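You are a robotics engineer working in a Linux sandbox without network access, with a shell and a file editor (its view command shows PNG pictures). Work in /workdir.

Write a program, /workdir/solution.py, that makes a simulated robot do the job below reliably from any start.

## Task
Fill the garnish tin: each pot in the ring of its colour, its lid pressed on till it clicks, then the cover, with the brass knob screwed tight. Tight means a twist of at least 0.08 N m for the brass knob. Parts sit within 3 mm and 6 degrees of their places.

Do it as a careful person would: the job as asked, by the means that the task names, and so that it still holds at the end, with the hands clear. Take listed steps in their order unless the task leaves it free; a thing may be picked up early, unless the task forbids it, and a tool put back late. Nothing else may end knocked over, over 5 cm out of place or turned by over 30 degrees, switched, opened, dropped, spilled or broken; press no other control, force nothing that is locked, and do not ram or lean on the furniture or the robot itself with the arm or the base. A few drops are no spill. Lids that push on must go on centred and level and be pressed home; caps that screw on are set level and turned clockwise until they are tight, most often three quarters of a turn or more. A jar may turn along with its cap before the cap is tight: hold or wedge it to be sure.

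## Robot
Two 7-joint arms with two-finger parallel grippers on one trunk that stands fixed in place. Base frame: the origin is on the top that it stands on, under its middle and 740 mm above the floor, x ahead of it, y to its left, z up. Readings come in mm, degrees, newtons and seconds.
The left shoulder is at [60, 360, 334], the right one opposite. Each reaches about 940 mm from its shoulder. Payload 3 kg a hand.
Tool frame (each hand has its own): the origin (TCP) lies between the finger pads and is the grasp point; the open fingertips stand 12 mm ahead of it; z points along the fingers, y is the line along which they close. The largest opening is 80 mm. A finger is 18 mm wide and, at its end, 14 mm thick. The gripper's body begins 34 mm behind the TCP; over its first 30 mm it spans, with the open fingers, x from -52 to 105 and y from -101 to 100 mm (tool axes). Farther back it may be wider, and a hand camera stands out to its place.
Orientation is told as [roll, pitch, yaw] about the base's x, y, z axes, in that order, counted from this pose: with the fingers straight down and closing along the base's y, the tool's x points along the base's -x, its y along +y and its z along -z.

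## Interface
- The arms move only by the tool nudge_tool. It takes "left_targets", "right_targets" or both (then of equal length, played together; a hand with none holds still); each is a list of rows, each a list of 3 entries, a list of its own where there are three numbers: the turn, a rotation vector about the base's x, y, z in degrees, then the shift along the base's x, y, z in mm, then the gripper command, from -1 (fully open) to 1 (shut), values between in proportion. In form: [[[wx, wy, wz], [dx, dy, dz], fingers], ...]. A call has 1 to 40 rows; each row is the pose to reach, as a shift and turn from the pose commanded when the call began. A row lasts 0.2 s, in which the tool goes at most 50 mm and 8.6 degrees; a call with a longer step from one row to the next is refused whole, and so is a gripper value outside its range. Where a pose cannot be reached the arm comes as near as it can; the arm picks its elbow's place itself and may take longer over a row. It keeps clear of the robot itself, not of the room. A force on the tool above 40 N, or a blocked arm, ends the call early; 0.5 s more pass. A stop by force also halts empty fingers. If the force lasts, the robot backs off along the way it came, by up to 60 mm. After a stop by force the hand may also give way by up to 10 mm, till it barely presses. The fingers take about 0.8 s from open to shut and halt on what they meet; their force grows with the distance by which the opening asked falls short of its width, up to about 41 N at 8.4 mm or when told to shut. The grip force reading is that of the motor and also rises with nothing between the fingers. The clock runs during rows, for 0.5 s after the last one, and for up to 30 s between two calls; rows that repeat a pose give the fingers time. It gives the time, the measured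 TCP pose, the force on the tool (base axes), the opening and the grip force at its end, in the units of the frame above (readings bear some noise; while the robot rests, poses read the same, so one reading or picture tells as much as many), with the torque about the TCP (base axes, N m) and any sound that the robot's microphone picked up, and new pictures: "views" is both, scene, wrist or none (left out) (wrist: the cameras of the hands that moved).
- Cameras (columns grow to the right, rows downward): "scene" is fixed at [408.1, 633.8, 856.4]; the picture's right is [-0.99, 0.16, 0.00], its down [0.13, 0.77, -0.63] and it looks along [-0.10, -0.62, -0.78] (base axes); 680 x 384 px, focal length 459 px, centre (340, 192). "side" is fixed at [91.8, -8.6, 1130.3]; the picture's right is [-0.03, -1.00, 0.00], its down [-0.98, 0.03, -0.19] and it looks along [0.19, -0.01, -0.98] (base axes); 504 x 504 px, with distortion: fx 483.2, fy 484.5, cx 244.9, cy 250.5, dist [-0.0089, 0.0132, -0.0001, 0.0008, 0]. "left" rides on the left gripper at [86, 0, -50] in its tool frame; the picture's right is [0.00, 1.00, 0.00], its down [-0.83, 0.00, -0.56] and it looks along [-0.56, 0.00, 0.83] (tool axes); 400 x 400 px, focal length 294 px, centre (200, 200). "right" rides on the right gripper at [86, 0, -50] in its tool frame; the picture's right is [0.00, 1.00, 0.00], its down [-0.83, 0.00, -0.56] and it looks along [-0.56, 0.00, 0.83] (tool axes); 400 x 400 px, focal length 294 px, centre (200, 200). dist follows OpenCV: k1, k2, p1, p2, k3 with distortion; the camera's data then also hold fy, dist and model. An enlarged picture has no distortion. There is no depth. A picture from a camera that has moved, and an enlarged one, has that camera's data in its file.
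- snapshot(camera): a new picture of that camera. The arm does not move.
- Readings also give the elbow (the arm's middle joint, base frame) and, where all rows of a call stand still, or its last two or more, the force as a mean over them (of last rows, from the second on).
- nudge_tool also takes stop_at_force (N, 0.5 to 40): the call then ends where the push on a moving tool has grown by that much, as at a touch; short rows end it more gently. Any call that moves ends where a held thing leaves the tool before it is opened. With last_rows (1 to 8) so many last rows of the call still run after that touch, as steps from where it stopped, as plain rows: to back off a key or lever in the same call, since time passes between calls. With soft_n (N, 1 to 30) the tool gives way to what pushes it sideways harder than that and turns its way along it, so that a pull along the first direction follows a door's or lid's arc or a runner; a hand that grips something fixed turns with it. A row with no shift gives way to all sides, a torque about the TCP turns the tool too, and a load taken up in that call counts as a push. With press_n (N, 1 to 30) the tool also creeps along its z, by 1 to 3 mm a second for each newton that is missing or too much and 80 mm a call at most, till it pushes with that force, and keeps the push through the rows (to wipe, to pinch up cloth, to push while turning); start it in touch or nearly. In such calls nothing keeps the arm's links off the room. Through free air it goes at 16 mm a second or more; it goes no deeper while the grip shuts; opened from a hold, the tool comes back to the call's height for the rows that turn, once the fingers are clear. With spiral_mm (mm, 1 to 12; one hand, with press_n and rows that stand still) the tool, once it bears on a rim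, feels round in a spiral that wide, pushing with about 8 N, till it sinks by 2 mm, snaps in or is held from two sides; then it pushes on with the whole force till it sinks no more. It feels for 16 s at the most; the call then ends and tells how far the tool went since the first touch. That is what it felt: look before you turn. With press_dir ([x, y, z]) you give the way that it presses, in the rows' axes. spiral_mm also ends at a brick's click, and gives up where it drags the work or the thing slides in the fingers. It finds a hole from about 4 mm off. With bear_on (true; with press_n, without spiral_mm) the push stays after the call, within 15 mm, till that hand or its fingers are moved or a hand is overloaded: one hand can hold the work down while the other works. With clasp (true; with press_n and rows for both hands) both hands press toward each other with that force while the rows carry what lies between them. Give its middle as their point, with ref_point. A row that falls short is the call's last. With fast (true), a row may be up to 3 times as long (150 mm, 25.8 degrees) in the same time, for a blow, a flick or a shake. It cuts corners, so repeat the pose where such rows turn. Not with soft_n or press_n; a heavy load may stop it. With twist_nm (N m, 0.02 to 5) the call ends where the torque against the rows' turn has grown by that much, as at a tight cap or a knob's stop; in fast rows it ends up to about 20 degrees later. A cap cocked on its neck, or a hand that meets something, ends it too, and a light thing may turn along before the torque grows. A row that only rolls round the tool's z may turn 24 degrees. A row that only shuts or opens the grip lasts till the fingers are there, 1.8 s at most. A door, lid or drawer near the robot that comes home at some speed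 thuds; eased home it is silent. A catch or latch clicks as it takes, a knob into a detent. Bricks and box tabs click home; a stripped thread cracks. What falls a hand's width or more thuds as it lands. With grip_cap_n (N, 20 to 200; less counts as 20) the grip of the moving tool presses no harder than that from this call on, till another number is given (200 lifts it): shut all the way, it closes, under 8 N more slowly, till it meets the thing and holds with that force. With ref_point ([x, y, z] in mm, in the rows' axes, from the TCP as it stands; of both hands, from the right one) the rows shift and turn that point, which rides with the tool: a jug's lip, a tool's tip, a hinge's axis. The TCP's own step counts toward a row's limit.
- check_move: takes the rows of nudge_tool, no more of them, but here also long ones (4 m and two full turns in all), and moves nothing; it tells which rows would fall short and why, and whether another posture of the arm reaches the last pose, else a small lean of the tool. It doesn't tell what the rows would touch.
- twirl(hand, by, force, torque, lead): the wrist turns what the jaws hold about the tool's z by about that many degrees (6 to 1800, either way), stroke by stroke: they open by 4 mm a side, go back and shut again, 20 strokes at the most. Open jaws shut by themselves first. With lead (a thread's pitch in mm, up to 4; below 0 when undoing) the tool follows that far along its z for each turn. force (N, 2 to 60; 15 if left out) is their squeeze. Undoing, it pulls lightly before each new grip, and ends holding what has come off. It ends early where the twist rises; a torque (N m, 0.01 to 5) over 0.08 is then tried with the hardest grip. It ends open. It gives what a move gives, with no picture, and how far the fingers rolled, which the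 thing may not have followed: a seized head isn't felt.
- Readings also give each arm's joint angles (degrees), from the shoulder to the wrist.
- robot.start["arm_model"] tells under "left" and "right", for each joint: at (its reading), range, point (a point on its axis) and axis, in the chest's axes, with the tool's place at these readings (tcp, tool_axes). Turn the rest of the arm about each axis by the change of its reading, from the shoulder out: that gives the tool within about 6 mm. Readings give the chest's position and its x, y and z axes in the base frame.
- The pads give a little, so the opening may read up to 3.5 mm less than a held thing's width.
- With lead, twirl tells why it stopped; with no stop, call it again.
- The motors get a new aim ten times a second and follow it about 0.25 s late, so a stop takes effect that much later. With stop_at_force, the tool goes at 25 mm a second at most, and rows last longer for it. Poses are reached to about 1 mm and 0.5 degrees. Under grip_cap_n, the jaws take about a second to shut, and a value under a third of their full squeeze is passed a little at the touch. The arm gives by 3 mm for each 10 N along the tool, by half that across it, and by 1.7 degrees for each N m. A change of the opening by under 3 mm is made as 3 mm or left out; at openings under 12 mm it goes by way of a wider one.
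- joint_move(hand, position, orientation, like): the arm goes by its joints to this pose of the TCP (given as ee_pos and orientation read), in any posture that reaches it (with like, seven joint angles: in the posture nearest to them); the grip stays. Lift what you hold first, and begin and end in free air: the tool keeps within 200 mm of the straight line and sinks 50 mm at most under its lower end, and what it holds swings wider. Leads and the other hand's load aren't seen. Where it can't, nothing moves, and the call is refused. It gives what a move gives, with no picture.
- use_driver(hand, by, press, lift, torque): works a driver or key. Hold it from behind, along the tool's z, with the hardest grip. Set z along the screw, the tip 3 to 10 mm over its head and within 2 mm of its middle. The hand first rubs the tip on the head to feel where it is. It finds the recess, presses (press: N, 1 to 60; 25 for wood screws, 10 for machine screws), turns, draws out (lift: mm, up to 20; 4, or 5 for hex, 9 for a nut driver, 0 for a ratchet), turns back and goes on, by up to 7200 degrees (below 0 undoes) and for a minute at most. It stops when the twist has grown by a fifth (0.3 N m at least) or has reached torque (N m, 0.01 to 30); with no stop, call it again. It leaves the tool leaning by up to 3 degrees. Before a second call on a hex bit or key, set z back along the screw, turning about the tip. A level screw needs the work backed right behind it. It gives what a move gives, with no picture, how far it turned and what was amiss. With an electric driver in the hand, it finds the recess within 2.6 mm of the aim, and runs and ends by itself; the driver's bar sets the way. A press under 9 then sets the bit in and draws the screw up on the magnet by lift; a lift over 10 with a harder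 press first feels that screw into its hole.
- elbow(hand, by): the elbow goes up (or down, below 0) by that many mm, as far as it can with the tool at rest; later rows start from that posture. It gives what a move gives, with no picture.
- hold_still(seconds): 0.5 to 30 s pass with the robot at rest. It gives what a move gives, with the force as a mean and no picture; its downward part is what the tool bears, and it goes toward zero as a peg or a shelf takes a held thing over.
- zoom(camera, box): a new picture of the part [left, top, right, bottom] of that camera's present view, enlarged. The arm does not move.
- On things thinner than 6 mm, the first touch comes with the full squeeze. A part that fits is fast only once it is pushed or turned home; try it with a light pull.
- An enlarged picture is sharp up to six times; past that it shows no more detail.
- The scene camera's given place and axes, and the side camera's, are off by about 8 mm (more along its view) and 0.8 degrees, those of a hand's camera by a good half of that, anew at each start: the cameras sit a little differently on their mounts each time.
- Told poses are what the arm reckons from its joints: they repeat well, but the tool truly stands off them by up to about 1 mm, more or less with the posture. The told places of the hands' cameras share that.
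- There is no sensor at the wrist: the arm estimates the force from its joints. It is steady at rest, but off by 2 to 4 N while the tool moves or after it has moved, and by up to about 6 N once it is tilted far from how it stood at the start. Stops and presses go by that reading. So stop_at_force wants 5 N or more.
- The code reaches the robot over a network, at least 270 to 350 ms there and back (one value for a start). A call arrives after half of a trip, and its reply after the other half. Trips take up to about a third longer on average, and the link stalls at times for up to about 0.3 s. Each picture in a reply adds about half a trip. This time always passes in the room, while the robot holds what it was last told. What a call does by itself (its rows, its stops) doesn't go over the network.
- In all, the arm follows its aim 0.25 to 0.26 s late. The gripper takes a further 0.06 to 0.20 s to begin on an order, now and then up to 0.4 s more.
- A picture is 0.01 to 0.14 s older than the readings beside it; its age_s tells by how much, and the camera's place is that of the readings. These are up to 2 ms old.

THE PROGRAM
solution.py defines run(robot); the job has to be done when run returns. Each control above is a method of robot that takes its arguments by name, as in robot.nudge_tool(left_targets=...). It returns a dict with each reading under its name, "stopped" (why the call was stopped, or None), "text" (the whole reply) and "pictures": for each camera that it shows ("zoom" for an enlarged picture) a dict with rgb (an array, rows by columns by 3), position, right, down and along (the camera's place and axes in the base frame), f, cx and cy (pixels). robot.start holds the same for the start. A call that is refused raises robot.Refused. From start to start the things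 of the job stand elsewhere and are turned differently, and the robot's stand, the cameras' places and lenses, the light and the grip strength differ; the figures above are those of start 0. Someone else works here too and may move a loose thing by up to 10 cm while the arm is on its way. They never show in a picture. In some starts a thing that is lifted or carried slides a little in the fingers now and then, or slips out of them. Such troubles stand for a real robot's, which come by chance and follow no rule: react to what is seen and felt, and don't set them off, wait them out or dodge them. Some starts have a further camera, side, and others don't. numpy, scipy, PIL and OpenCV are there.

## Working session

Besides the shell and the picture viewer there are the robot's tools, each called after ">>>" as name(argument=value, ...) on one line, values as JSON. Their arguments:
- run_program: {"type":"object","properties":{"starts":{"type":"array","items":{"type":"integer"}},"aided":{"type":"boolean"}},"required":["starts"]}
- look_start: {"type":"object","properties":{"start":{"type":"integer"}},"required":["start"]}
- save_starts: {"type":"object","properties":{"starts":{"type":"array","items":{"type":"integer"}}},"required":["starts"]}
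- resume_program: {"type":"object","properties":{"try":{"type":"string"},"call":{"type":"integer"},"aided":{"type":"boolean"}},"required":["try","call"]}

Start 0 reads:
clock: 0.0
left_ee_pos: [557.2, 53.4, 306.2]
left_orientation: [0.1, 0.0, -0.1]
left_ft_force: [0.0, 0.0, 0.0]
left_moment: [0.0, 0.0, 0.0]
left_opening: 80.1
left_finger_force: 0.1
left_joint angles: [25.6, 7.6, 6.3, 112.8, -1.0, 59.7, 32.2]
left_elbow: [167.1, 299.1, 635.9]
right_ee_pos: [694.4, -360.1, 306.6]
right_orientation: [0.0, 0.0, 0.0]
right_ft_force: [0.0, 0.0, 0.0]
right_moment: [0.0, 0.0, 0.0]
right_opening: 80.1
right_finger_force: 0.1
right_joint angles: [0.4, 16.1, -0.4, 100.9, 0.1, 62.9, -0.1]
right_elbow: [227.0, -360.2, 614.9]
chest position: [0.0, -0.0, 333.9]
chest axes: [[1.0, 0.0, 0.0], [0.0, 1.0, 0.0], [0.0, 0.0, 1.0]]
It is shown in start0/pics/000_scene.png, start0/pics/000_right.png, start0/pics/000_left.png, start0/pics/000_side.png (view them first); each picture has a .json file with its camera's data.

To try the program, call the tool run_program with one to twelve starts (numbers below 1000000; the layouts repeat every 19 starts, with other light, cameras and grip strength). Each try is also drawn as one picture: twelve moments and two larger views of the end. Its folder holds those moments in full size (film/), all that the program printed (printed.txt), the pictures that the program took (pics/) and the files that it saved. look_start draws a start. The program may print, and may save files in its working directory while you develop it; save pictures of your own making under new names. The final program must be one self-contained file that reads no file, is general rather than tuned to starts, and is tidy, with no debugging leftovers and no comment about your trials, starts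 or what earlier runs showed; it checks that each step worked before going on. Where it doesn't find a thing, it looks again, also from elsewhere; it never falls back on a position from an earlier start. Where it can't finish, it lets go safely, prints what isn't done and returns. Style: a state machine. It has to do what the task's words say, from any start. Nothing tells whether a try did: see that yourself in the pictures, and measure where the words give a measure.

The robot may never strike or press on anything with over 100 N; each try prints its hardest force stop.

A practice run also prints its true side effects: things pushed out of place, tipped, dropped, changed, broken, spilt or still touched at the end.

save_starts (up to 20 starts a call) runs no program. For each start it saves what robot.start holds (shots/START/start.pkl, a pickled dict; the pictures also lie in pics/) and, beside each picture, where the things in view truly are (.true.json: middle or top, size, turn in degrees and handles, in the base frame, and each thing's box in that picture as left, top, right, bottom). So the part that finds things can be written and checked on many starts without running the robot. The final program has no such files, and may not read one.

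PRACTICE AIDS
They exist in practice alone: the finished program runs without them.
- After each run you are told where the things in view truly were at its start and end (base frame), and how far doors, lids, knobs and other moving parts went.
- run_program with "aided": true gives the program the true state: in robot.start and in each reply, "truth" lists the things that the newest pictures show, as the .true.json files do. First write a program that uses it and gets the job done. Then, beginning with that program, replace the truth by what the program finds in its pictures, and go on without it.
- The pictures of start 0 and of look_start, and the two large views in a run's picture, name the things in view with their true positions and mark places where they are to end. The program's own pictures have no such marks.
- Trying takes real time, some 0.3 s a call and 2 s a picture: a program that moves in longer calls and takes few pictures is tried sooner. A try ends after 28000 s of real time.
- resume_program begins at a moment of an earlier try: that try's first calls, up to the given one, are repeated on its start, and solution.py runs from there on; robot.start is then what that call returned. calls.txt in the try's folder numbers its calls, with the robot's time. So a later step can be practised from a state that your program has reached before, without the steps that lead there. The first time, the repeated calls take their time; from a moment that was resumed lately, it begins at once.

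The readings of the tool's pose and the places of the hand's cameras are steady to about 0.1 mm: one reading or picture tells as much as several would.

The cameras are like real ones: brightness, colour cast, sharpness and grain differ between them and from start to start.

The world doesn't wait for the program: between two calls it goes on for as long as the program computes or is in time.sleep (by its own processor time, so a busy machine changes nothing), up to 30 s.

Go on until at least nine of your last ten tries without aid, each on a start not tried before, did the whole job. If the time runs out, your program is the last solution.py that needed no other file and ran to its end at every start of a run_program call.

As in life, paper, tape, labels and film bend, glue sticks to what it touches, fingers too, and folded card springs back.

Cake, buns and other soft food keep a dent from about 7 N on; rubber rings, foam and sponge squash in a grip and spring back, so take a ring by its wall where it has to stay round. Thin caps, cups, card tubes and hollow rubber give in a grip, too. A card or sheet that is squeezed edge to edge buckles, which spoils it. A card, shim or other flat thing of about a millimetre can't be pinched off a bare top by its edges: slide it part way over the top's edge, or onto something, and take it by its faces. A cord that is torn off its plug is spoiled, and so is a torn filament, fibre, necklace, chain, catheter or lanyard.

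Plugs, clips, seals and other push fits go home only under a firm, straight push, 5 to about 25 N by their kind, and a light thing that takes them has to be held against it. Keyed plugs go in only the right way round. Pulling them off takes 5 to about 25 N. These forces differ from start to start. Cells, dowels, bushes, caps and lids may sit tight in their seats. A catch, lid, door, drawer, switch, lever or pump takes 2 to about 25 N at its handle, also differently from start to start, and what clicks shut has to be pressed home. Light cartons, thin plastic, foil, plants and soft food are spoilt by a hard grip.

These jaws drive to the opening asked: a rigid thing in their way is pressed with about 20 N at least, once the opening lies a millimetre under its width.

```bash
cd /workdir; ls -laR . | head -60; nproc; free -g; python3 -c "import numpy, scipy, cv2, PIL; print(numpy.__version__, scipy.__version__, cv2.__version__, PIL.__version__)"; python3 --version
```

```text
.:
total 16
drwxr-xr-x  4 agent agent 4096 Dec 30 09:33 .
drwxr-xr-x 22 root  root  4096 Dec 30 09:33 ..
drwxr-xr-x  2 agent agent 4096 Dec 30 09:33 pics
drwxr-xr-x  3 agent agent 4096 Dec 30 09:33 start0

./pics:
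total 8
drwxr-xr-x 2 agent agent 4096 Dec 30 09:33 .
drwxr-xr-x 4 agent agent 4096 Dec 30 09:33 ..

./start0:
total 12
drwxr-xr-x 3 agent agent 4096 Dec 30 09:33 .
drwxr-xr-x 4 agent agent 4096 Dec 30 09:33 ..
drwxr-xr-x 2 agent agent 4096 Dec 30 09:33 pics

./start0/pics:
total 1188
drwxr-xr-x 2 agent agent   4096 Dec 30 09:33 .
drwxr-xr-x 3 agent agent   4096 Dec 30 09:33 ..
-rw-r--r-- 1 agent agent    192 Jan  1  1970 000_left.json
-rw-r--r-- 1 agent agent 221145 Jan  1  1970 000_left.png
-rw-r--r-- 1 agent agent    192 Jan  1  1970 000_right.json
-rw-r--r-- 1 agent agent 166341 Jan  1  1970 000_right.png
-rw-r--r-- 1 agent agent    195 Jan  1  1970 000_scene.json
-rw-r--r-- 1 agent agent 391706 Jan  1  1970 000_scene.png
-rw-r--r-- 1 agent agent    273 Jan  1  1970 000_side.json
-rw-r--r-- 1 agent agent 407089 Jan  1  1970 000_side.png
2
               total        used        free      shared  buff/cache   available
Mem:               3           0           3           0           0           3
Swap:              0           0           0
2.3.5 1.16.1 4.12.0 12.3.0
Python 3.13.15
```

View /workdir/start0/pics/000_scene.png

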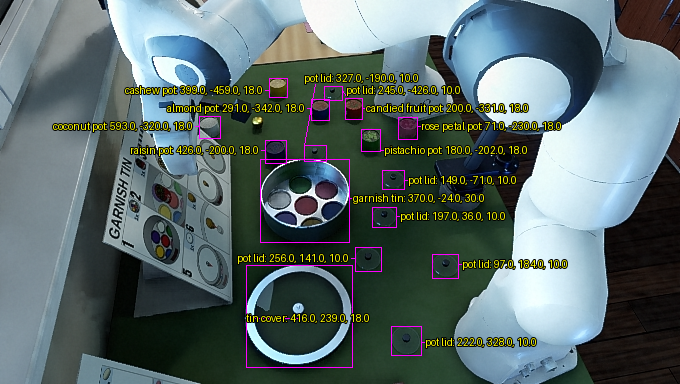

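View /workdir/start0/pics/000_side.png

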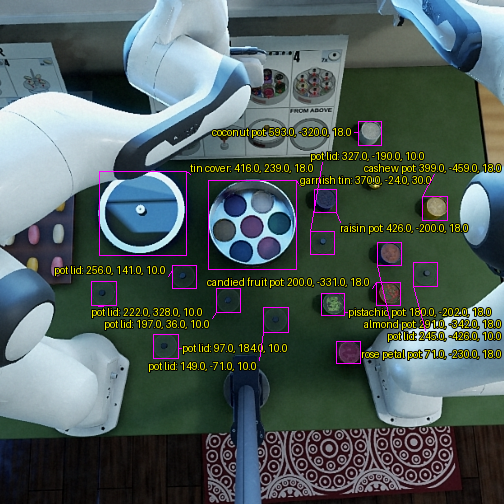

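View /workdir/start0/pics/000_left.png

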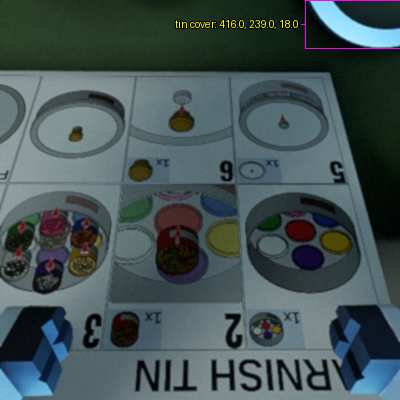

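View /workdir/start0/pics/000_right.png

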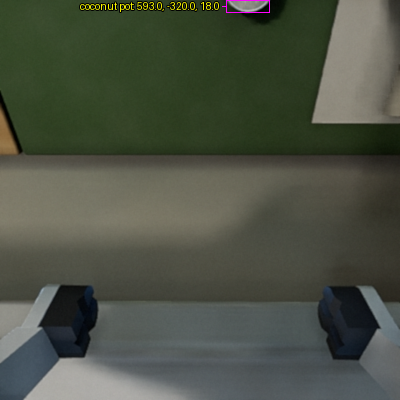

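>>> save_starts(starts=[0,1,2,3,4,5,6,7,8,9,10,11,12,13,14,15,16,17,18])

```text
shots/0: start.pkl, pics/000_scene.true.json, pics/000_right.true.json, pics/000_left.true.json, pics/000_side.true.json
shots/1: start.pkl, pics/000_scene.true.json, pics/000_right.true.json, pics/000_left.true.json, pics/000_side.true.json
shots/2: start.pkl, pics/000_scene.true.json, pics/000_right.true.json, pics/000_left.true.json, pics/000_side.true.json
shots/3: start.pkl, pics/000_scene.true.json, pics/000_right.true.json, pics/000_left.true.json, pics/000_side.true.json
shots/4: start.pkl, pics/000_scene.true.json, pics/000_right.true.json, pics/000_left.true.json, pics/000_side.true.json
shots/5: start.pkl, pics/000_scene.true.json, pics/000_right.true.json, pics/000_left.true.json, pics/000_side.true.json
shots/6: start.pkl, pics/000_scene.true.json, pics/000_right.true.json, pics/000_left.true.json, pics/000_side.true.json
shots/7: start.pkl, pics/000_scene.true.json, pics/000_right.true.json, pics/000_left.true.json, pics/000_side.true.json
shots/8: start.pkl, pics/000_scene.true.json, pics/000_right.true.json, pics/000_left.true.json, pics/000_side.true.json
shots/9: start.pkl, pics/000_scene.true.json, pics/000_right.true.json, pics/000_left.true.json, pics/000_side.true.json
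shots/10: start.pkl, pics/000_scene.true.json, pics/000_right.true.json, pics/000_left.true.json, pics/000_side.true.json
shots/11: start.pkl, pics/000_scene.true.json, pics/000_right.true.json, pics/000_left.true.json, pics/000_side.true.json
shots/12: start.pkl, pics/000_scene.true.json, pics/000_right.true.json, pics/000_left.true.json, pics/000_side.true.json
shots/13: start.pkl, pics/000_scene.true.json, pics/000_right.true.json, pics/000_left.true.json, pics/000_side.true.json
shots/14: start.pkl, pics/000_scene.true.json, pics/000_right.true.json, pics/000_left.true.json, pics/000_side.true.json
shots/15: start.pkl, pics/000_scene.true.json, pics/000_right.true.json, pics/000_left.true.json, pics/000_side.true.json
shots/16: start.pkl, pics/000_scene.true.json, pics/000_right.true.json, pics/000_left.true.json, pics/000_side.true.json
shots/17: start.pkl, pics/000_scene.true.json, pics/000_right.true.json, pics/000_left.true.json, pics/000_side.true.json
shots/18: start.pkl, pics/000_scene.true.json, pics/000_right.true.json, pics/000_left.true.json, pics/000_side.true.json
```

```bash
cd /workdir; cat start0/pics/*.json; ls -R shots | head -40
```

```text
{"position": [471.3, 53.3, 357.3], "right": [0.0033, 1.0, 0.0012], "down": [0.8276, -0.0034, 0.5612], "along": [0.5612, -0.0008, -0.8276], "f": 294.0, "cx": 200.0, "cy": 200.0, "age_s": 0.116}{"position": [608.5, -360.5, 357.1], "right": [0.0006, 1.0, -0.0], "down": [0.8274, -0.0006, 0.5617], "along": [0.5617, -0.0003, -0.8274], "f": 294.0, "cx": 200.0, "cy": 200.0, "age_s": 0.102}{"position": [408.1, 633.8, 856.4], "right": [-0.9866, 0.1632, 0.0], "down": [0.1272, 0.7693, -0.6261], "along": [-0.1022, -0.6178, -0.7797], "f": 458.6, "cx": 340.0, "cy": 192.0, "age_s": 0.126}{"position": [91.8, -8.6, 1130.3], "right":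 [-0.0314, -0.9995, 0.0], "down": [-0.9806, 0.0308, -0.1935], "along": [0.1934, -0.0061, -0.9811], "f": 483.2, "cx": 244.9, "cy": 250.5, "fy": 484.5, "dist": [-0.0089, 0.0132, -0.0001, 0.0008, 0], "model": "radial", "age_s": 0.13}shots:
0
1
10
11
12
13
14
15
16
17
18
2
3
4
5
6
7
8
9

shots/0:
pics
start.pkl

shots/0/pics:
000_left.json
000_left.png
000_left.true.json
000_right.json
000_right.png
000_right.true.json
000_scene.json
000_scene.png
000_scene.true.json
000_side.json
000_side.png
000_side.true.json

shots/1:
```

```bash
cd /workdir; cat shots/0/pics/000_scene.true.json; echo; cat shots/0/pics/000_side.true.json | head -c 1500; echo; python3 -c "
import pickle
d=pickle.load(open('shots/0/start.pkl','rb'))
for k,v in d.items():
    if k=='pictures':
        for c,p in v.items(): print(c,{a:(b if a!='rgb' else b.shape) for a,b in p.items()})
    else: print(k,repr(v))
"
```

```text
{"time_s": 0.0, "things": [{"name": "garnish tin", "centre": [370.0, -24.0, 30.0], "size": [200.0, 200.0, 60.0], "yaw": -84.0, "tilt": 0, "foot_top_z": [0.0, 60.0], "box": [260, 159, 349, 242]}, {"name": "candied fruit pot", "centre": [200.0, -331.0, 18.0], "size": [48.0, 48.0, 36.0], "yaw": 74.0, "tilt": 0, "foot_top_z": [0.0, 36.0], "box": [345, 98, 362, 119]}, {"name": "pistachio pot", "centre": [180.0, -202.0, 18.0], "size": [48.0, 48.0, 36.0], "yaw": -16.0, "tilt": 0, "foot_top_z": [0.0, 36.0], "box": [361, 129, 380, 151]}, {"name": "coconut pot", "centre": [593.0, -320.0, 18.0], "size": [48.0, 48.0, 36.0], "yaw": 115.0, "tilt": 0, "foot_top_z": [0.0, 36.0], "box": [199, 116, 220, 138]}, {"name": "raisin pot", "centre": [426.0, -200.0, 18.0], "size": [48.0, 48.0, 36.0], "yaw": -10.0, "tilt": 0, "foot_top_z": [0.0, 36.0], "box": [265, 140, 286, 163]}, {"name": "cashew pot", "centre":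 [399.0, -459.0, 18.0], "size": [48.0, 48.0, 36.0], "yaw": 53.0, "tilt": 0, "foot_top_z": [0.0, 36.0], "box": [269, 78, 287, 97]}, {"name": "almond pot", "centre": [291.0, -342.0, 18.0], "size": [48.0, 48.0, 36.0], "yaw": 64.0, "tilt": 0, "foot_top_z": [0.0, 36.0], "box": [311, 99, 329, 120]}, {"name": "rose petal pot", "centre": [71.0, -230.0, 18.0], "size": [48.0, 48.0, 36.0], "yaw": -11.0, "tilt": 0, "foot_top_z": [0.0, 36.0], "box": [398, 117, 417, 139]}, {"name": "tin cover", "centre": [416.0, 239.0, 18.0], "size": [208.0, 208.0, 36.0], "yaw": -91.0, "tilt": 0, "foot_top_z": [0.0, 36.0], "box": [246, 265, 352, 367]}, {"name": "pot lid", "centre": [222.0, 328.0, 10.0], "size": [55.0, 55.0, 20.0], "yaw": -170.0, "tilt": 0, "foot_top_z": [0.0, 20.0], "box": [391, 326, 421, 355]}, {"name": "pot lid", "centre": [256.0, 141.0, 10.0], "size": [55.0, 55.0, 20.0], "yaw": -117.0, "tilt": 0, "foot_top_z": [0.0, 20.0], "box": [355, 247, 381, 271]}, {"name": "pot lid", "centre": [97.0, 184.0, 10.0], "size": [55.0, 55.0, 20.0], "yaw": 48.0, "tilt": 0, "foot_top_z": [0.0, 20.0], "box": [432, 254, 458, 278]}, {"name": "pot lid", "centre": [197.0, 36.0, 10.0], "size": [55.0, 55.0, 20.0], "yaw": -116.0, "tilt": 0, "foot_top_z": [0.0, 20.0], "box": [372, 207, 396, 227]}, {"name": "pot lid", "centre": [149.0, -71.0, 10.0], "size": [55.0, 55.0, 20.0], "yaw": -149.0, "tilt": 0, "foot_top_z": [0.0, 20.0], "box": [382, 170, 404, 189]}, {"name": "pot lid", "centre": [327.0, -190.0, 10.0], "size": [55.0, 55.0, 20.0], "yaw": 84.0, "tilt": 0, "foot_top_z": [0.0, 20.0], "box": [304, 145, 326, 161]}, {"name": "pot lid", "centre": [245.0, -426.0, 10.0], "size": [55.0, 55.0, 20.0], "yaw": -108.0, "tilt": 0, "foot_top_z": [0.0, 20.0], "box": [324, 86, 342, 100]}]}
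{"time_s": 0.0, "things": [{"name": "garnish tin", "centre": [370.0, -24.0, 30.0], "size": [200.0, 200.0, 60.0], "yaw": -84.0, "tilt": 0, "foot_top_z": [0.0, 60.0], "box": [208, 180, 296, 269]}, {"name": "candied fruit pot", "centre": [200.0, -331.0, 18.0], "size": [48.0, 48.0, 36.0], "yaw": 74.0, "tilt": 0, "foot_top_z": [0.0, 36.0], "box": [376, 282, 400, 305]}, {"name": "pistachio pot", "centre": [180.0, -202.0, 18.0], "size": [48.0, 48.0, 36.0], "yaw": -16.0, "tilt": 0, "foot_top_z": [0.0, 36.0], "box": [321, 293, 344, 315]}, {"name": "coconut pot", "centre": [593.0, -320.0, 18.0], "size": [48.0, 48.0, 36.0], "yaw": 115.0, "tilt": 0, "foot_top_z": [0.0, 36.0], "box": [358, 121, 381, 145]}, {"name": "raisin pot", "centre": [426.0, -200.0, 18.0], "size": [48.0, 48.0, 36.0], "yaw": -10.0, "tilt": 0, "foot_top_z": [0.0, 36.0], "box": [314, 189, 336, 212]}, {"name": "cashew pot", "centre": [399.0, -459.0, 18.0], "size": [48.0, 48.0, 36.0], "yaw": 53.0, "tilt": 0, "foot_top_z": [0.0, 36.0], "box": [422, 196, 447, 220]}, {"name": "almond pot", "centre": [291.0, -342.0, 18.0], "size": [48.0, 48.0, 36.0], "yaw": 64.0, "tilt": 0, "foot_top_z": [0.0, 36.0], "box": [377, 242, 401, 265]}, {"name": "rose petal pot", "centre": [71.0, -230.0, 18.0], "size": [48.0, 48.0, 36.0], "yaw": -11.0, "tilt": 0, "foot_top_z": [0.0, 36.0], "box": [336, 341, 360, 363]}, {"name": "tin cover", "centre": [416.0, 239.0, 18.0], "size": [208.0, 208.0, 36.0], "yaw": -91.0, "tilt": 0, "foot_top_z": [0.0, 36.
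stopped None
text 'clock: 0.0\nleft_ee_pos: [557.2, 53.4, 306.2]\nleft_orientation: [0.1, 0.0, -0.1]\nleft_ft_force: [0.0, 0.0, 0.0]\nleft_moment: [0.0, 0.0, 0.0]\nleft_opening: 80.1\nleft_finger_force: 0.1\nleft_joint angles: [25.6, 7.6, 6.3, 112.8, -1.0, 59.7, 32.2]\nleft_elbow: [167.1, 299.1, 635.9]\nright_ee_pos: [694.4, -360.1, 306.6]\nright_orientation: [0.0, 0.0, 0.0]\nright_ft_force: [0.0, 0.0, 0.0]\nright_moment: [0.0, 0.0, 0.0]\nright_opening: 80.1\nright_finger_force: 0.1\nright_joint angles: [0.4, 16.1, -0.4, 100.9, 0.1, 62.9, -0.1]\nright_elbow: [227.0, -360.2, 614.9]\nchest position: [0.0, -0.0, 333.9]\nchest axes: [[1.0, 0.0, 0.0], [0.0, 1.0, 0.0], [0.0, 0.0, 1.0]]'
clock 0.0
left_ee_pos [557.2, 53.4, 306.2]
left_orientation [0.1, 0.0, -0.1]
left_ft_force [0.0, 0.0, 0.0]
left_moment [0.0, 0.0, 0.0]
left_opening 80.1
left_finger_force 0.1
left_joint angles [25.6, 7.6, 6.3, 112.8, -1.0, 59.7, 32.2]
left_elbow [167.1, 299.1, 635.9]
right_ee_pos [694.4, -360.1, 306.6]
right_orientation [0.0, 0.0, 0.0]
right_ft_force [0.0, 0.0, 0.0]
right_moment [0.0, 0.0, 0.0]
right_opening 80.1
right_finger_force 0.1
right_joint angles [0.4, 16.1, -0.4, 100.9, 0.1, 62.9, -0.1]
right_elbow [227.0, -360.2, 614.9]
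chest position [0.0, -0.0, 333.9]
chest axes [[1.0, 0.0, 0.0], [0.0, 1.0, 0.0], [0.0, 0.0, 1.0]]
scene {'position': array([408.1, 633.8, 856.4]), 'right': array([-0.9866,  0.1632,  0.    ]), 'down': array([ 0.1272,  0.7693, -0.6261]), 'along': array([-0.1022, -0.6178, -0.7797]), 'f': 458.6, 'cx': 340.0, 'cy': 192.0, 'age_s': 0.126, 'rgb': (384, 680, 3)}
right {'position': array([ 608.5, -360.5,  357.1]), 'right': array([ 6.e-04,  1.e+00, -0.e+00]), 'down': array([ 8.274e-01, -6.000e-04,  5.617e-01]), 'along': array([ 5.617e-01, -3.000e-04, -8.274e-01]), 'f': 294.0, 'cx': 200.0, 'cy': 200.0, 'age_s': 0.102, 'rgb': (400, 400, 3)}
left {'position': array([471.3,  53.3, 357.3]), 'right': array([0.0033, 1.    , 0.0012]), 'down': array([ 0.8276, -0.0034,  0.5612]), 'along': array([ 5.612e-01, -8.000e-04, -8.276e-01]), 'f': 294.0, 'cx': 200.0, 'cy': 200.0, 'age_s': 0.116, 'rgb': (400, 400, 3)}
side {'position': array([  91.8,   -8.6, 1130.3]), 'right': array([-0.0314, -0.9995,  0.    ]), 'down': array([-0.9806,  0.0308, -0.1935]), 'along': array([ 0.1934, -0.0061, -0.9811]), 'f': 483.2, 'cx': 244.9, 'cy': 250.5, 'fy': 484.5, 'dist': array([-0.0089,  0.0132, -0.0001,  0.0008,  0.    ]), 'model': 'radial', 'age_s': 0.13, 'rgb': (504, 504, 3)}
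arm_model {'left': {'at': [25.65, 7.62, 6.27, 112.82, -1.01, 59.68, 32.23], 'range': [[-164.0, 164.0], [-99.0, 99.0], [-164.0, 164.0], [6.0, 174.0], [-164.0, 164.0], [-33.0, 179.0], [-209.0, 119.0]], 'point': [[60.0, 360.0, 0.0], [60.0, 360.0, 0.0], [97.8, 341.9, 313.2], [167.1, 298.6, 302.4], [483.0, 100.2, 179.3], [483.0, 100.2, 179.3], [557.3, 53.2, 72.2]], 'axis': [[0.0, 0.0, -1.0], [0.4328, 0.9015, 0.0], [-0.1195, 0.0574, -0.9912], [0.5277, 0.8493, -0.0145], [-0.7288, 0.4615, 0.5058], [0.5354, 0.8446, 0.0008], [0.0005, -0.0012, 1.0]], 'slides': [False, False, False, False, False, False, False], 'tcp': [557.2, 53.4, -27.8], 'tool_axes': [[-1.0, 0.0024, 0.0005], [0.0024, 1.0, 0.0012], [-0.0005, 0.0012, -1.0]]}, 'right': {'at': [0.36, 16.11, -0.4, 100.95, 0.11, 62.95, -0.08], 'range': [[-164.0, 164.0], [-99.0, 99.0], [-164.0, 164.0], [6.0, 174.0], [-164.0, 164.0], [-33.0, 179.0], [-209.0, 119.0]], 'point': [[60.0, -360.0, 0.0], [60.0, -360.0, 0.0], [147.7, -359.5, 303.6], [226.9, -359.5, 280.7], [606.4, -359.9, 179.6], [606.4, -359.9, 179.6], [694.4, -360.0, 72.6]], 'axis': [[0.0, 0.0, 1.0], [-0.0062, 1.0, 0.0], [0.2774, 0.0017, 0.9607], [0.0004, 1.0, -0.0019], [0.8906, -0.0013, -0.4548], [0.0013, 1.0, -0.0002], [-0.0001, -0.0002, -1.0]], 'slides': [False, False, False, False, False, False, False], 'tcp': [694.4, -360.0, -27.4], 'tool_axes': [[-1.0, -0.0001, 0.0001], [-0.0001, 1.0, -0.0002], [-0.0001, -0.0002, -1.0]]}}
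```

```bash
cd /workdir; mkdir -p dev view; cat > dev/mont.py <<'E'
import sys, cv2, numpy as np
def mont(files, out, cols, scale=1.0, labels=None):
    ims=[cv2.imread(f) if isinstance(f,str) else f for f in files]
    ims=[cv2.resize(i,None,fx=scale,fy=scale,interpolation=cv2.INTER_CUBIC if scale>1 else cv2.INTER_AREA) for i in ims]
    h=max(i.shape[0] for i in ims); w=max(i.shape[1] for i in ims)
    rows=(len(ims)+cols-1)//cols
    M=np.zeros((rows*h,cols*w,3),np.uint8)
    for k,i in enumerate(ims):
        r,c=divmod(k,cols); M[r*h:r*h+i.shape[0],c*w:c*w+i.shape[1]]=i
        lab = labels[k] if labels else (files[k].replace('pics/','')[-24:] if isinstance(files[k],str) else str(k))
        cv2.putText(M,str(lab),(c*w+3,r*h+14),0,0.45,(0,255,255),1)
    cv2.imwrite(out,M)
if __name__=='__main__':
    mont(sys.argv[4:],sys.argv[1],int(sys.argv[2]),float(sys.argv[3]))
E
python3 dev/mont.py view/a.png 3 1 shots/{0,1,2,3,4,5,6,7,8}/pics/000_scene.png
python3 dev/mont.py view/b.png 3 1 shots/{9,10,11,12,13,14,15,16,17,18}/pics/000_scene.png
python3 - <<'E'
import pickle, json, glob
for s in range(19):
    d=pickle.load(open(f'shots/{s}/start.pkl','rb'))
    T={}
    for f in glob.glob(f'shots/{s}/pics/*.true.json'):
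        for t in json.load(open(f))['things']:
            T[(t['name'],tuple(t['centre']))]=t
    print(s, list(d['pictures']), 'L',d['left_ee_pos'],'R',d['right_ee_pos'],'chest',d['chest position'], 'cam',d['pictures']['scene']['position'],d['pictures']['scene']['f'],d['pictures']['scene']['rgb'].shape)
    print('   ', '; '.join(f"{k[0].replace(' pot','').replace('pot ','')} {int(k[1][0])},{int(k[1][1])},{int(k[1][2])}" for k in sorted(T)))
E
```

```text
0 ['scene', 'right', 'left', 'side'] L [557.2, 53.4, 306.2] R [694.4, -360.1, 306.6] chest [0.0, -0.0, 333.9] cam [408.1 633.8 856.4] 458.6 (384, 680, 3)
    almond 291,-342,18; candied fruit 200,-331,18; cashew 399,-459,18; coconut 593,-320,18; garnish tin 370,-24,30; pistachio 180,-202,18; lid 97,184,10; lid 149,-71,10; lid 197,36,10; lid 222,328,10; lid 245,-426,10; lid 256,141,10; lid 327,-190,10; raisin 426,-200,18; rose petal 71,-230,18; tin cover 416,239,18
1 ['scene', 'right', 'left', 'side'] L [576.3, 379.7, 259.0] R [610.2, -157.9, 341.8] chest [-0.3, 0.3, 334.1] cam [ 453.4 -650.4  744.3] 392.9 (384, 680, 3)
    almond 314,-254,18; candied fruit 191,-280,18; cashew 430,-172,18; coconut 454,-83,18; garnish tin 354,90,30; pistachio 500,-278,18; lid 116,-46,10; lid 120,-167,10; lid 154,239,10; lid 175,118,10; lid 224,452,10; lid 246,328,10; lid 258,-73,10; raisin 565,-179,18; rose petal 276,-325,18; tin cover 403,325,18
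2 ['scene', 'right', 'left', 'side'] L [546.6, -40.6, 346.2] R [356.5, -534.2, 303.4] chest [0.1, 0.2, 333.9] cam [6.000e-01 2.309e+02 9.231e+02] 385.0 (384, 680, 3)
    almond 304,-441,18; candied fruit 109,-476,18; cashew 490,-518,18; coconut 392,-658,18; garnish tin 391,-226,30; pistachio 611,-508,18; lid 38,-161,10; lid 140,43,10; lid 146,-185,10; lid 204,-76,10; lid 219,-433,10; lid 256,-559,10; lid 487,-417,10; raisin 344,-533,18; rose petal 395,-444,18; tin cover 395,46,18
3 ['scene', 'right', 'left', 'side'] L [553.6, 84.1, 295.4] R [515.5, -435.4, 317.2] chest [0.2, 0.2, 334.1] cam [328.2 683.3 883.1] 467.4 (384, 680, 3)
    almond 609,-221,18; candied fruit 43,-146,18; cashew 556,-324,18; coconut 299,-317,18; garnish tin 338,85,30; pistachio 471,-233,18; lid 103,102,10; lid 112,-62,10; lid 187,426,10; lid 189,279,10; lid 214,-171,10; lid 348,-236,10; lid 378,-152,10; raisin 458,-136,18; rose petal 465,-331,18; tin cover 346,367,18
4 ['scene', 'right', 'left', 'side'] L [552.8, 86.7, 246.2] R [501.8, -446.8, 282.3] chest [0.2, 0.2, 334.1] cam [ 769.7 -224.8  976.7] 334.1 (384, 680, 3)
    almond 251,-247,18; candied fruit 229,62,18; cashew 438,-371,18; coconut 451,-280,18; garnish tin 413,-28,30; pistachio 387,-468,18; lid 40,185,10; lid 67,-197,10; lid 119,100,10; lid 141,-8,10; lid 150,-254,10; lid 200,-112,10; lid 211,148,10; raisin 622,-331,18; rose petal 394,-194,18; tin cover 403,206,18
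5 ['scene', 'right', 'left', 'side'] L [552.9, -86.5, 351.2] R [357.9, -554.3, 346.0] chest [-0.3, -0.1, 334.0] cam [-284.   371.5  853.1] 391.1 (384, 680, 3)
    almond 224,-455,18; candied fruit 228,-117,18; cashew 448,-458,18; coconut 314,-288,18; garnish tin 411,-112,30; pistachio 267,-371,18; lid 101,-138,10; lid 116,186,10; lid 134,-52,10; lid 172,64,10; lid 215,-288,10; lid 235,-37,10; lid 338,-497,10; raisin 474,-366,18; rose petal 585,-466,18; tin cover 348,167,18
6 ['scene', 'right', 'left', 'side'] L [534.7, 187.0, 287.1] R [606.6, -318.9, 302.2] chest [0.1, 0.1, 334.0] cam [324.9 884.1 642.5] 460.9 (384, 680, 3)
    almond 459,-245,18; candied fruit 266,-92,18; cashew 371,-200,18; coconut 379,-109,18; garnish tin 379,61,30; pistachio 570,-163,18; lid 115,-212,10; lid 139,-125,10; lid 142,-37,10; lid 211,225,10; lid 221,318,10; lid 228,141,10; lid 234,-198,10; raisin 460,-93,18; rose petal 243,-332,18; tin cover 416,368,18
7 ['scene', 'right', 'left', 'side'] L [535.2, 83.1, 337.2] R [470.8, -479.5, 279.2] chest [-0.1, -0.1, 334.0] cam [452.  572.5 827. ] 465.1 (384, 680, 3)
    almond 233,-244,18; candied fruit 217,-336,18; cashew 567,-281,18; coconut 335,-219,18; garnish tin 382,-7,30; pistachio 475,-351,18; lid 1,-215,10; lid 133,-88,10; lid 154,-187,10; lid 177,295,10; lid 189,172,10; lid 210,78,10; lid 385,-409,10; raisin 474,-250,18; rose petal 289,-393,18; tin cover 346,233,18
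8 ['scene', 'right', 'left', 'side'] L [614.1, 137.0, 295.1] R [521.3, -285.7, 339.4] chest [-0.0, 0.1, 334.0] cam [363.7 767.1 735.9] 432.2 (384, 680, 3)
    almond 531,-321,18; candied fruit 410,-284,18; cashew 434,-392,18; coconut 484,-130,18; garnish tin 388,63,30; pistachio 270,-362,18; lid 77,-194,10; lid 122,-75,10; lid 167,190,10; lid 214,10,10; lid 233,-112,10; lid 253,297,10; lid 254,397,10; raisin 584,-223,18; rose petal 223,-232,18; tin cover 420,329,18
9 ['scene', 'right', 'left', 'side'] L [560.9, 60.2, 267.6] R [401.4, -327.0, 269.9] chest [0.1, -0.0, 334.1] cam [ 756.3 -336.8  946.6] 315.5 (384, 680, 3)
    almond 401,-470,18; candied fruit 209,-337,18; cashew 486,-237,18; coconut 647,-273,18; garnish tin 392,-25,30; pistachio 449,-368,18; lid 85,196,10; lid 95,-169,10; lid 110,47,10; lid 156,-66,10; lid 207,240,10; lid 210,91,10; lid 229,-243,10; raisin 334,-347,18; rose petal 340,-238,18; tin cover 389,268,18
10 ['scene', 'right', 'left', 'side'] L [596.4, -24.3, 316.8] R [404.5, -484.7, 275.6] chest [-0.2, -0.1, 334.0] cam [ 372.9 1006.2  955.4] 527.5 (384, 680, 3)
    almond 360,-310,18; candied fruit 536,-395,18; cashew 468,-296,18; coconut 467,-213,18; garnish tin 408,-33,30; pistachio 226,-351,18; lid 86,170,10; lid 101,-145,10; lid 162,-27,10; lid 173,63,10; lid 193,-202,10; lid 219,-108,10; lid 245,162,10; raisin 278,-196,18; rose petal 115,-231,18; tin cover 405,264,18
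11 ['scene', 'right', 'left', 'side'] L [670.1, 47.5, 245.2] R [434.4, -352.4, 332.5] chest [0.1, 0.1, 333.9] cam [ 372.9 -770.2  765.1] 401.8 (384, 680, 3)
    almond 485,-198,18; candied fruit 648,-287,18; cashew 372,-445,18; coconut 395,-234,18; garnish tin 411,-39,30; pistachio 392,-332,18; lid 104,-81,10; lid 126,148,10; lid 183,249,10; lid 186,-229,10; lid 220,75,10; lid 230,-103,10; lid 263,-371,10; raisin 511,-293,18; rose petal 303,-213,18; tin cover 363,258,18
12 ['scene', 'right', 'left', 'side'] L [589.8, 299.1, 274.9] R [563.5, -148.7, 245.3] chest [-0.1, -0.2, 334.1] cam [ 629.1 -436.6  901.4] 401.4 (384, 680, 3)
    almond 304,-274,18; candied fruit 307,-88,18; cashew 268,-374,18; coconut 161,74,18; garnish tin 338,87,30; pistachio 378,-66,18; lid 84,-193,10; lid 101,217,10; lid 120,-1,10; lid 190,247,10; lid 192,473,10; lid 234,330,10; lid 235,-78,10; raisin 502,-180,18; rose petal 261,-176,18; tin cover 416,372,18
13 ['scene', 'right', 'left', 'side'] L [532.4, 173.7, 349.3] R [492.4, -243.9, 323.3] chest [0.1, -0.0, 334.0] cam [ 201.4 -791.9  690.5] 451.6 (384, 680, 3)
    almond 350,-356,18; candied fruit 587,-335,18; cashew 366,-176,18; coconut 371,-94,18; garnish tin 366,55,30; pistachio 199,-92,18; lid 72,210,10; lid 74,-77,10; lid 187,92,10; lid 212,331,10; lid 216,-186,10; lid 236,224,10; lid 238,-308,10; raisin 636,-195,18; rose petal 458,-121,18; tin cover 391,359,18
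14 ['scene', 'right', 'left', 'side'] L [558.0, 47.6, 306.2] R [373.6, -420.5, 306.4] chest [0.1, 0.1, 334.1] cam [-271.3  363.2  955.2] 453.3 (384, 680, 3)
    almond 559,-380,18; candied fruit 95,-28,18; cashew 383,-341,18; coconut 372,-196,18; garnish tin 408,-16,30; pistachio 282,-372,18; lid 56,96,10; lid 147,261,10; lid 150,-155,10; lid 208,79,10; lid 234,-274,10; lid 234,-50,10; lid 248,-178,10; raisin 538,-276,18; rose petal 402,-443,18; tin cover 342,270,18
15 ['scene', 'right', 'left', 'side'] L [468.7, 277.6, 333.2] R [550.8, -163.2, 273.4] chest [-0.1, -0.2, 334.0] cam [191.5 856.  667. ] 471.1 (384, 680, 3)
    almond 324,-174,18; candied fruit 350,-95,18; cashew 541,-240,18; coconut 246,-188,18; garnish tin 384,93,30; pistachio 233,-318,18; lid 44,-187,10; lid 50,213,10; lid 124,55,10; lid 158,-75,10; lid 219,273,10; lid 219,385,10; lid 223,93,10; raisin 466,-155,18; rose petal 429,-332,18; tin cover 380,322,18
16 ['scene', 'right', 'left', 'side'] L [554.4, 46.8, 321.4] R [463.4, -376.3, 272.0] chest [-0.1, 0.1, 334.0] cam [492.2 650.5 806.6] 495.6 (384, 680, 3)
    almond 147,-217,18; candied fruit 567,-393,18; cashew 221,-310,18; coconut 422,-236,18; garnish tin 372,-30,30; pistachio 501,-181,18; lid 73,225,10; lid 85,-93,10; lid 162,55,10; lid 204,-69,10; lid 215,297,10; lid 237,-400,10; lid 248,121,10; raisin 449,-372,18; rose petal 334,-282,18; tin cover 409,244,18
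17 ['scene', 'right', 'left', 'side'] L [600.6, 80.5, 268.5] R [694.3, -359.6, 267.6] chest [0.2, -0.1, 333.9] cam [ 478.  -879.6  764.1] 436.5 (384, 680, 3)
    almond 619,-365,18; candied fruit 166,-249,18; cashew 538,-374,18; coconut 475,-209,18; garnish tin 399,-47,30; pistachio 183,-394,18; lid 125,-134,10; lid 125,1,10; lid 221,282,10; lid 236,-151,10; lid 260,137,10; lid 287,-302,10; lid 438,-389,10; raisin 494,-283,18; rose petal 370,-286,18; tin cover 420,194,18
18 ['scene', 'right', 'left', 'side'] L [628.3, 171.9, 245.1] R [438.6, -324.2, 324.0] chest [-0.1, -0.1, 334.0] cam [574.1 728.7 671.3] 527.5 (384, 680, 3)
    almond 469,-284,18; candied fruit 292,-219,18; cashew 363,-238,18; coconut 475,-202,18; garnish tin 404,-38,30; pistachio 631,-327,18; lid 12,-178,10; lid 77,86,10; lid 100,-106,10; lid 101,223,10; lid 231,11,10; lid 251,214,10; lid 406,-367,10; raisin 300,-381,18; rose petal 193,-166,18; tin cover 419,215,18
```

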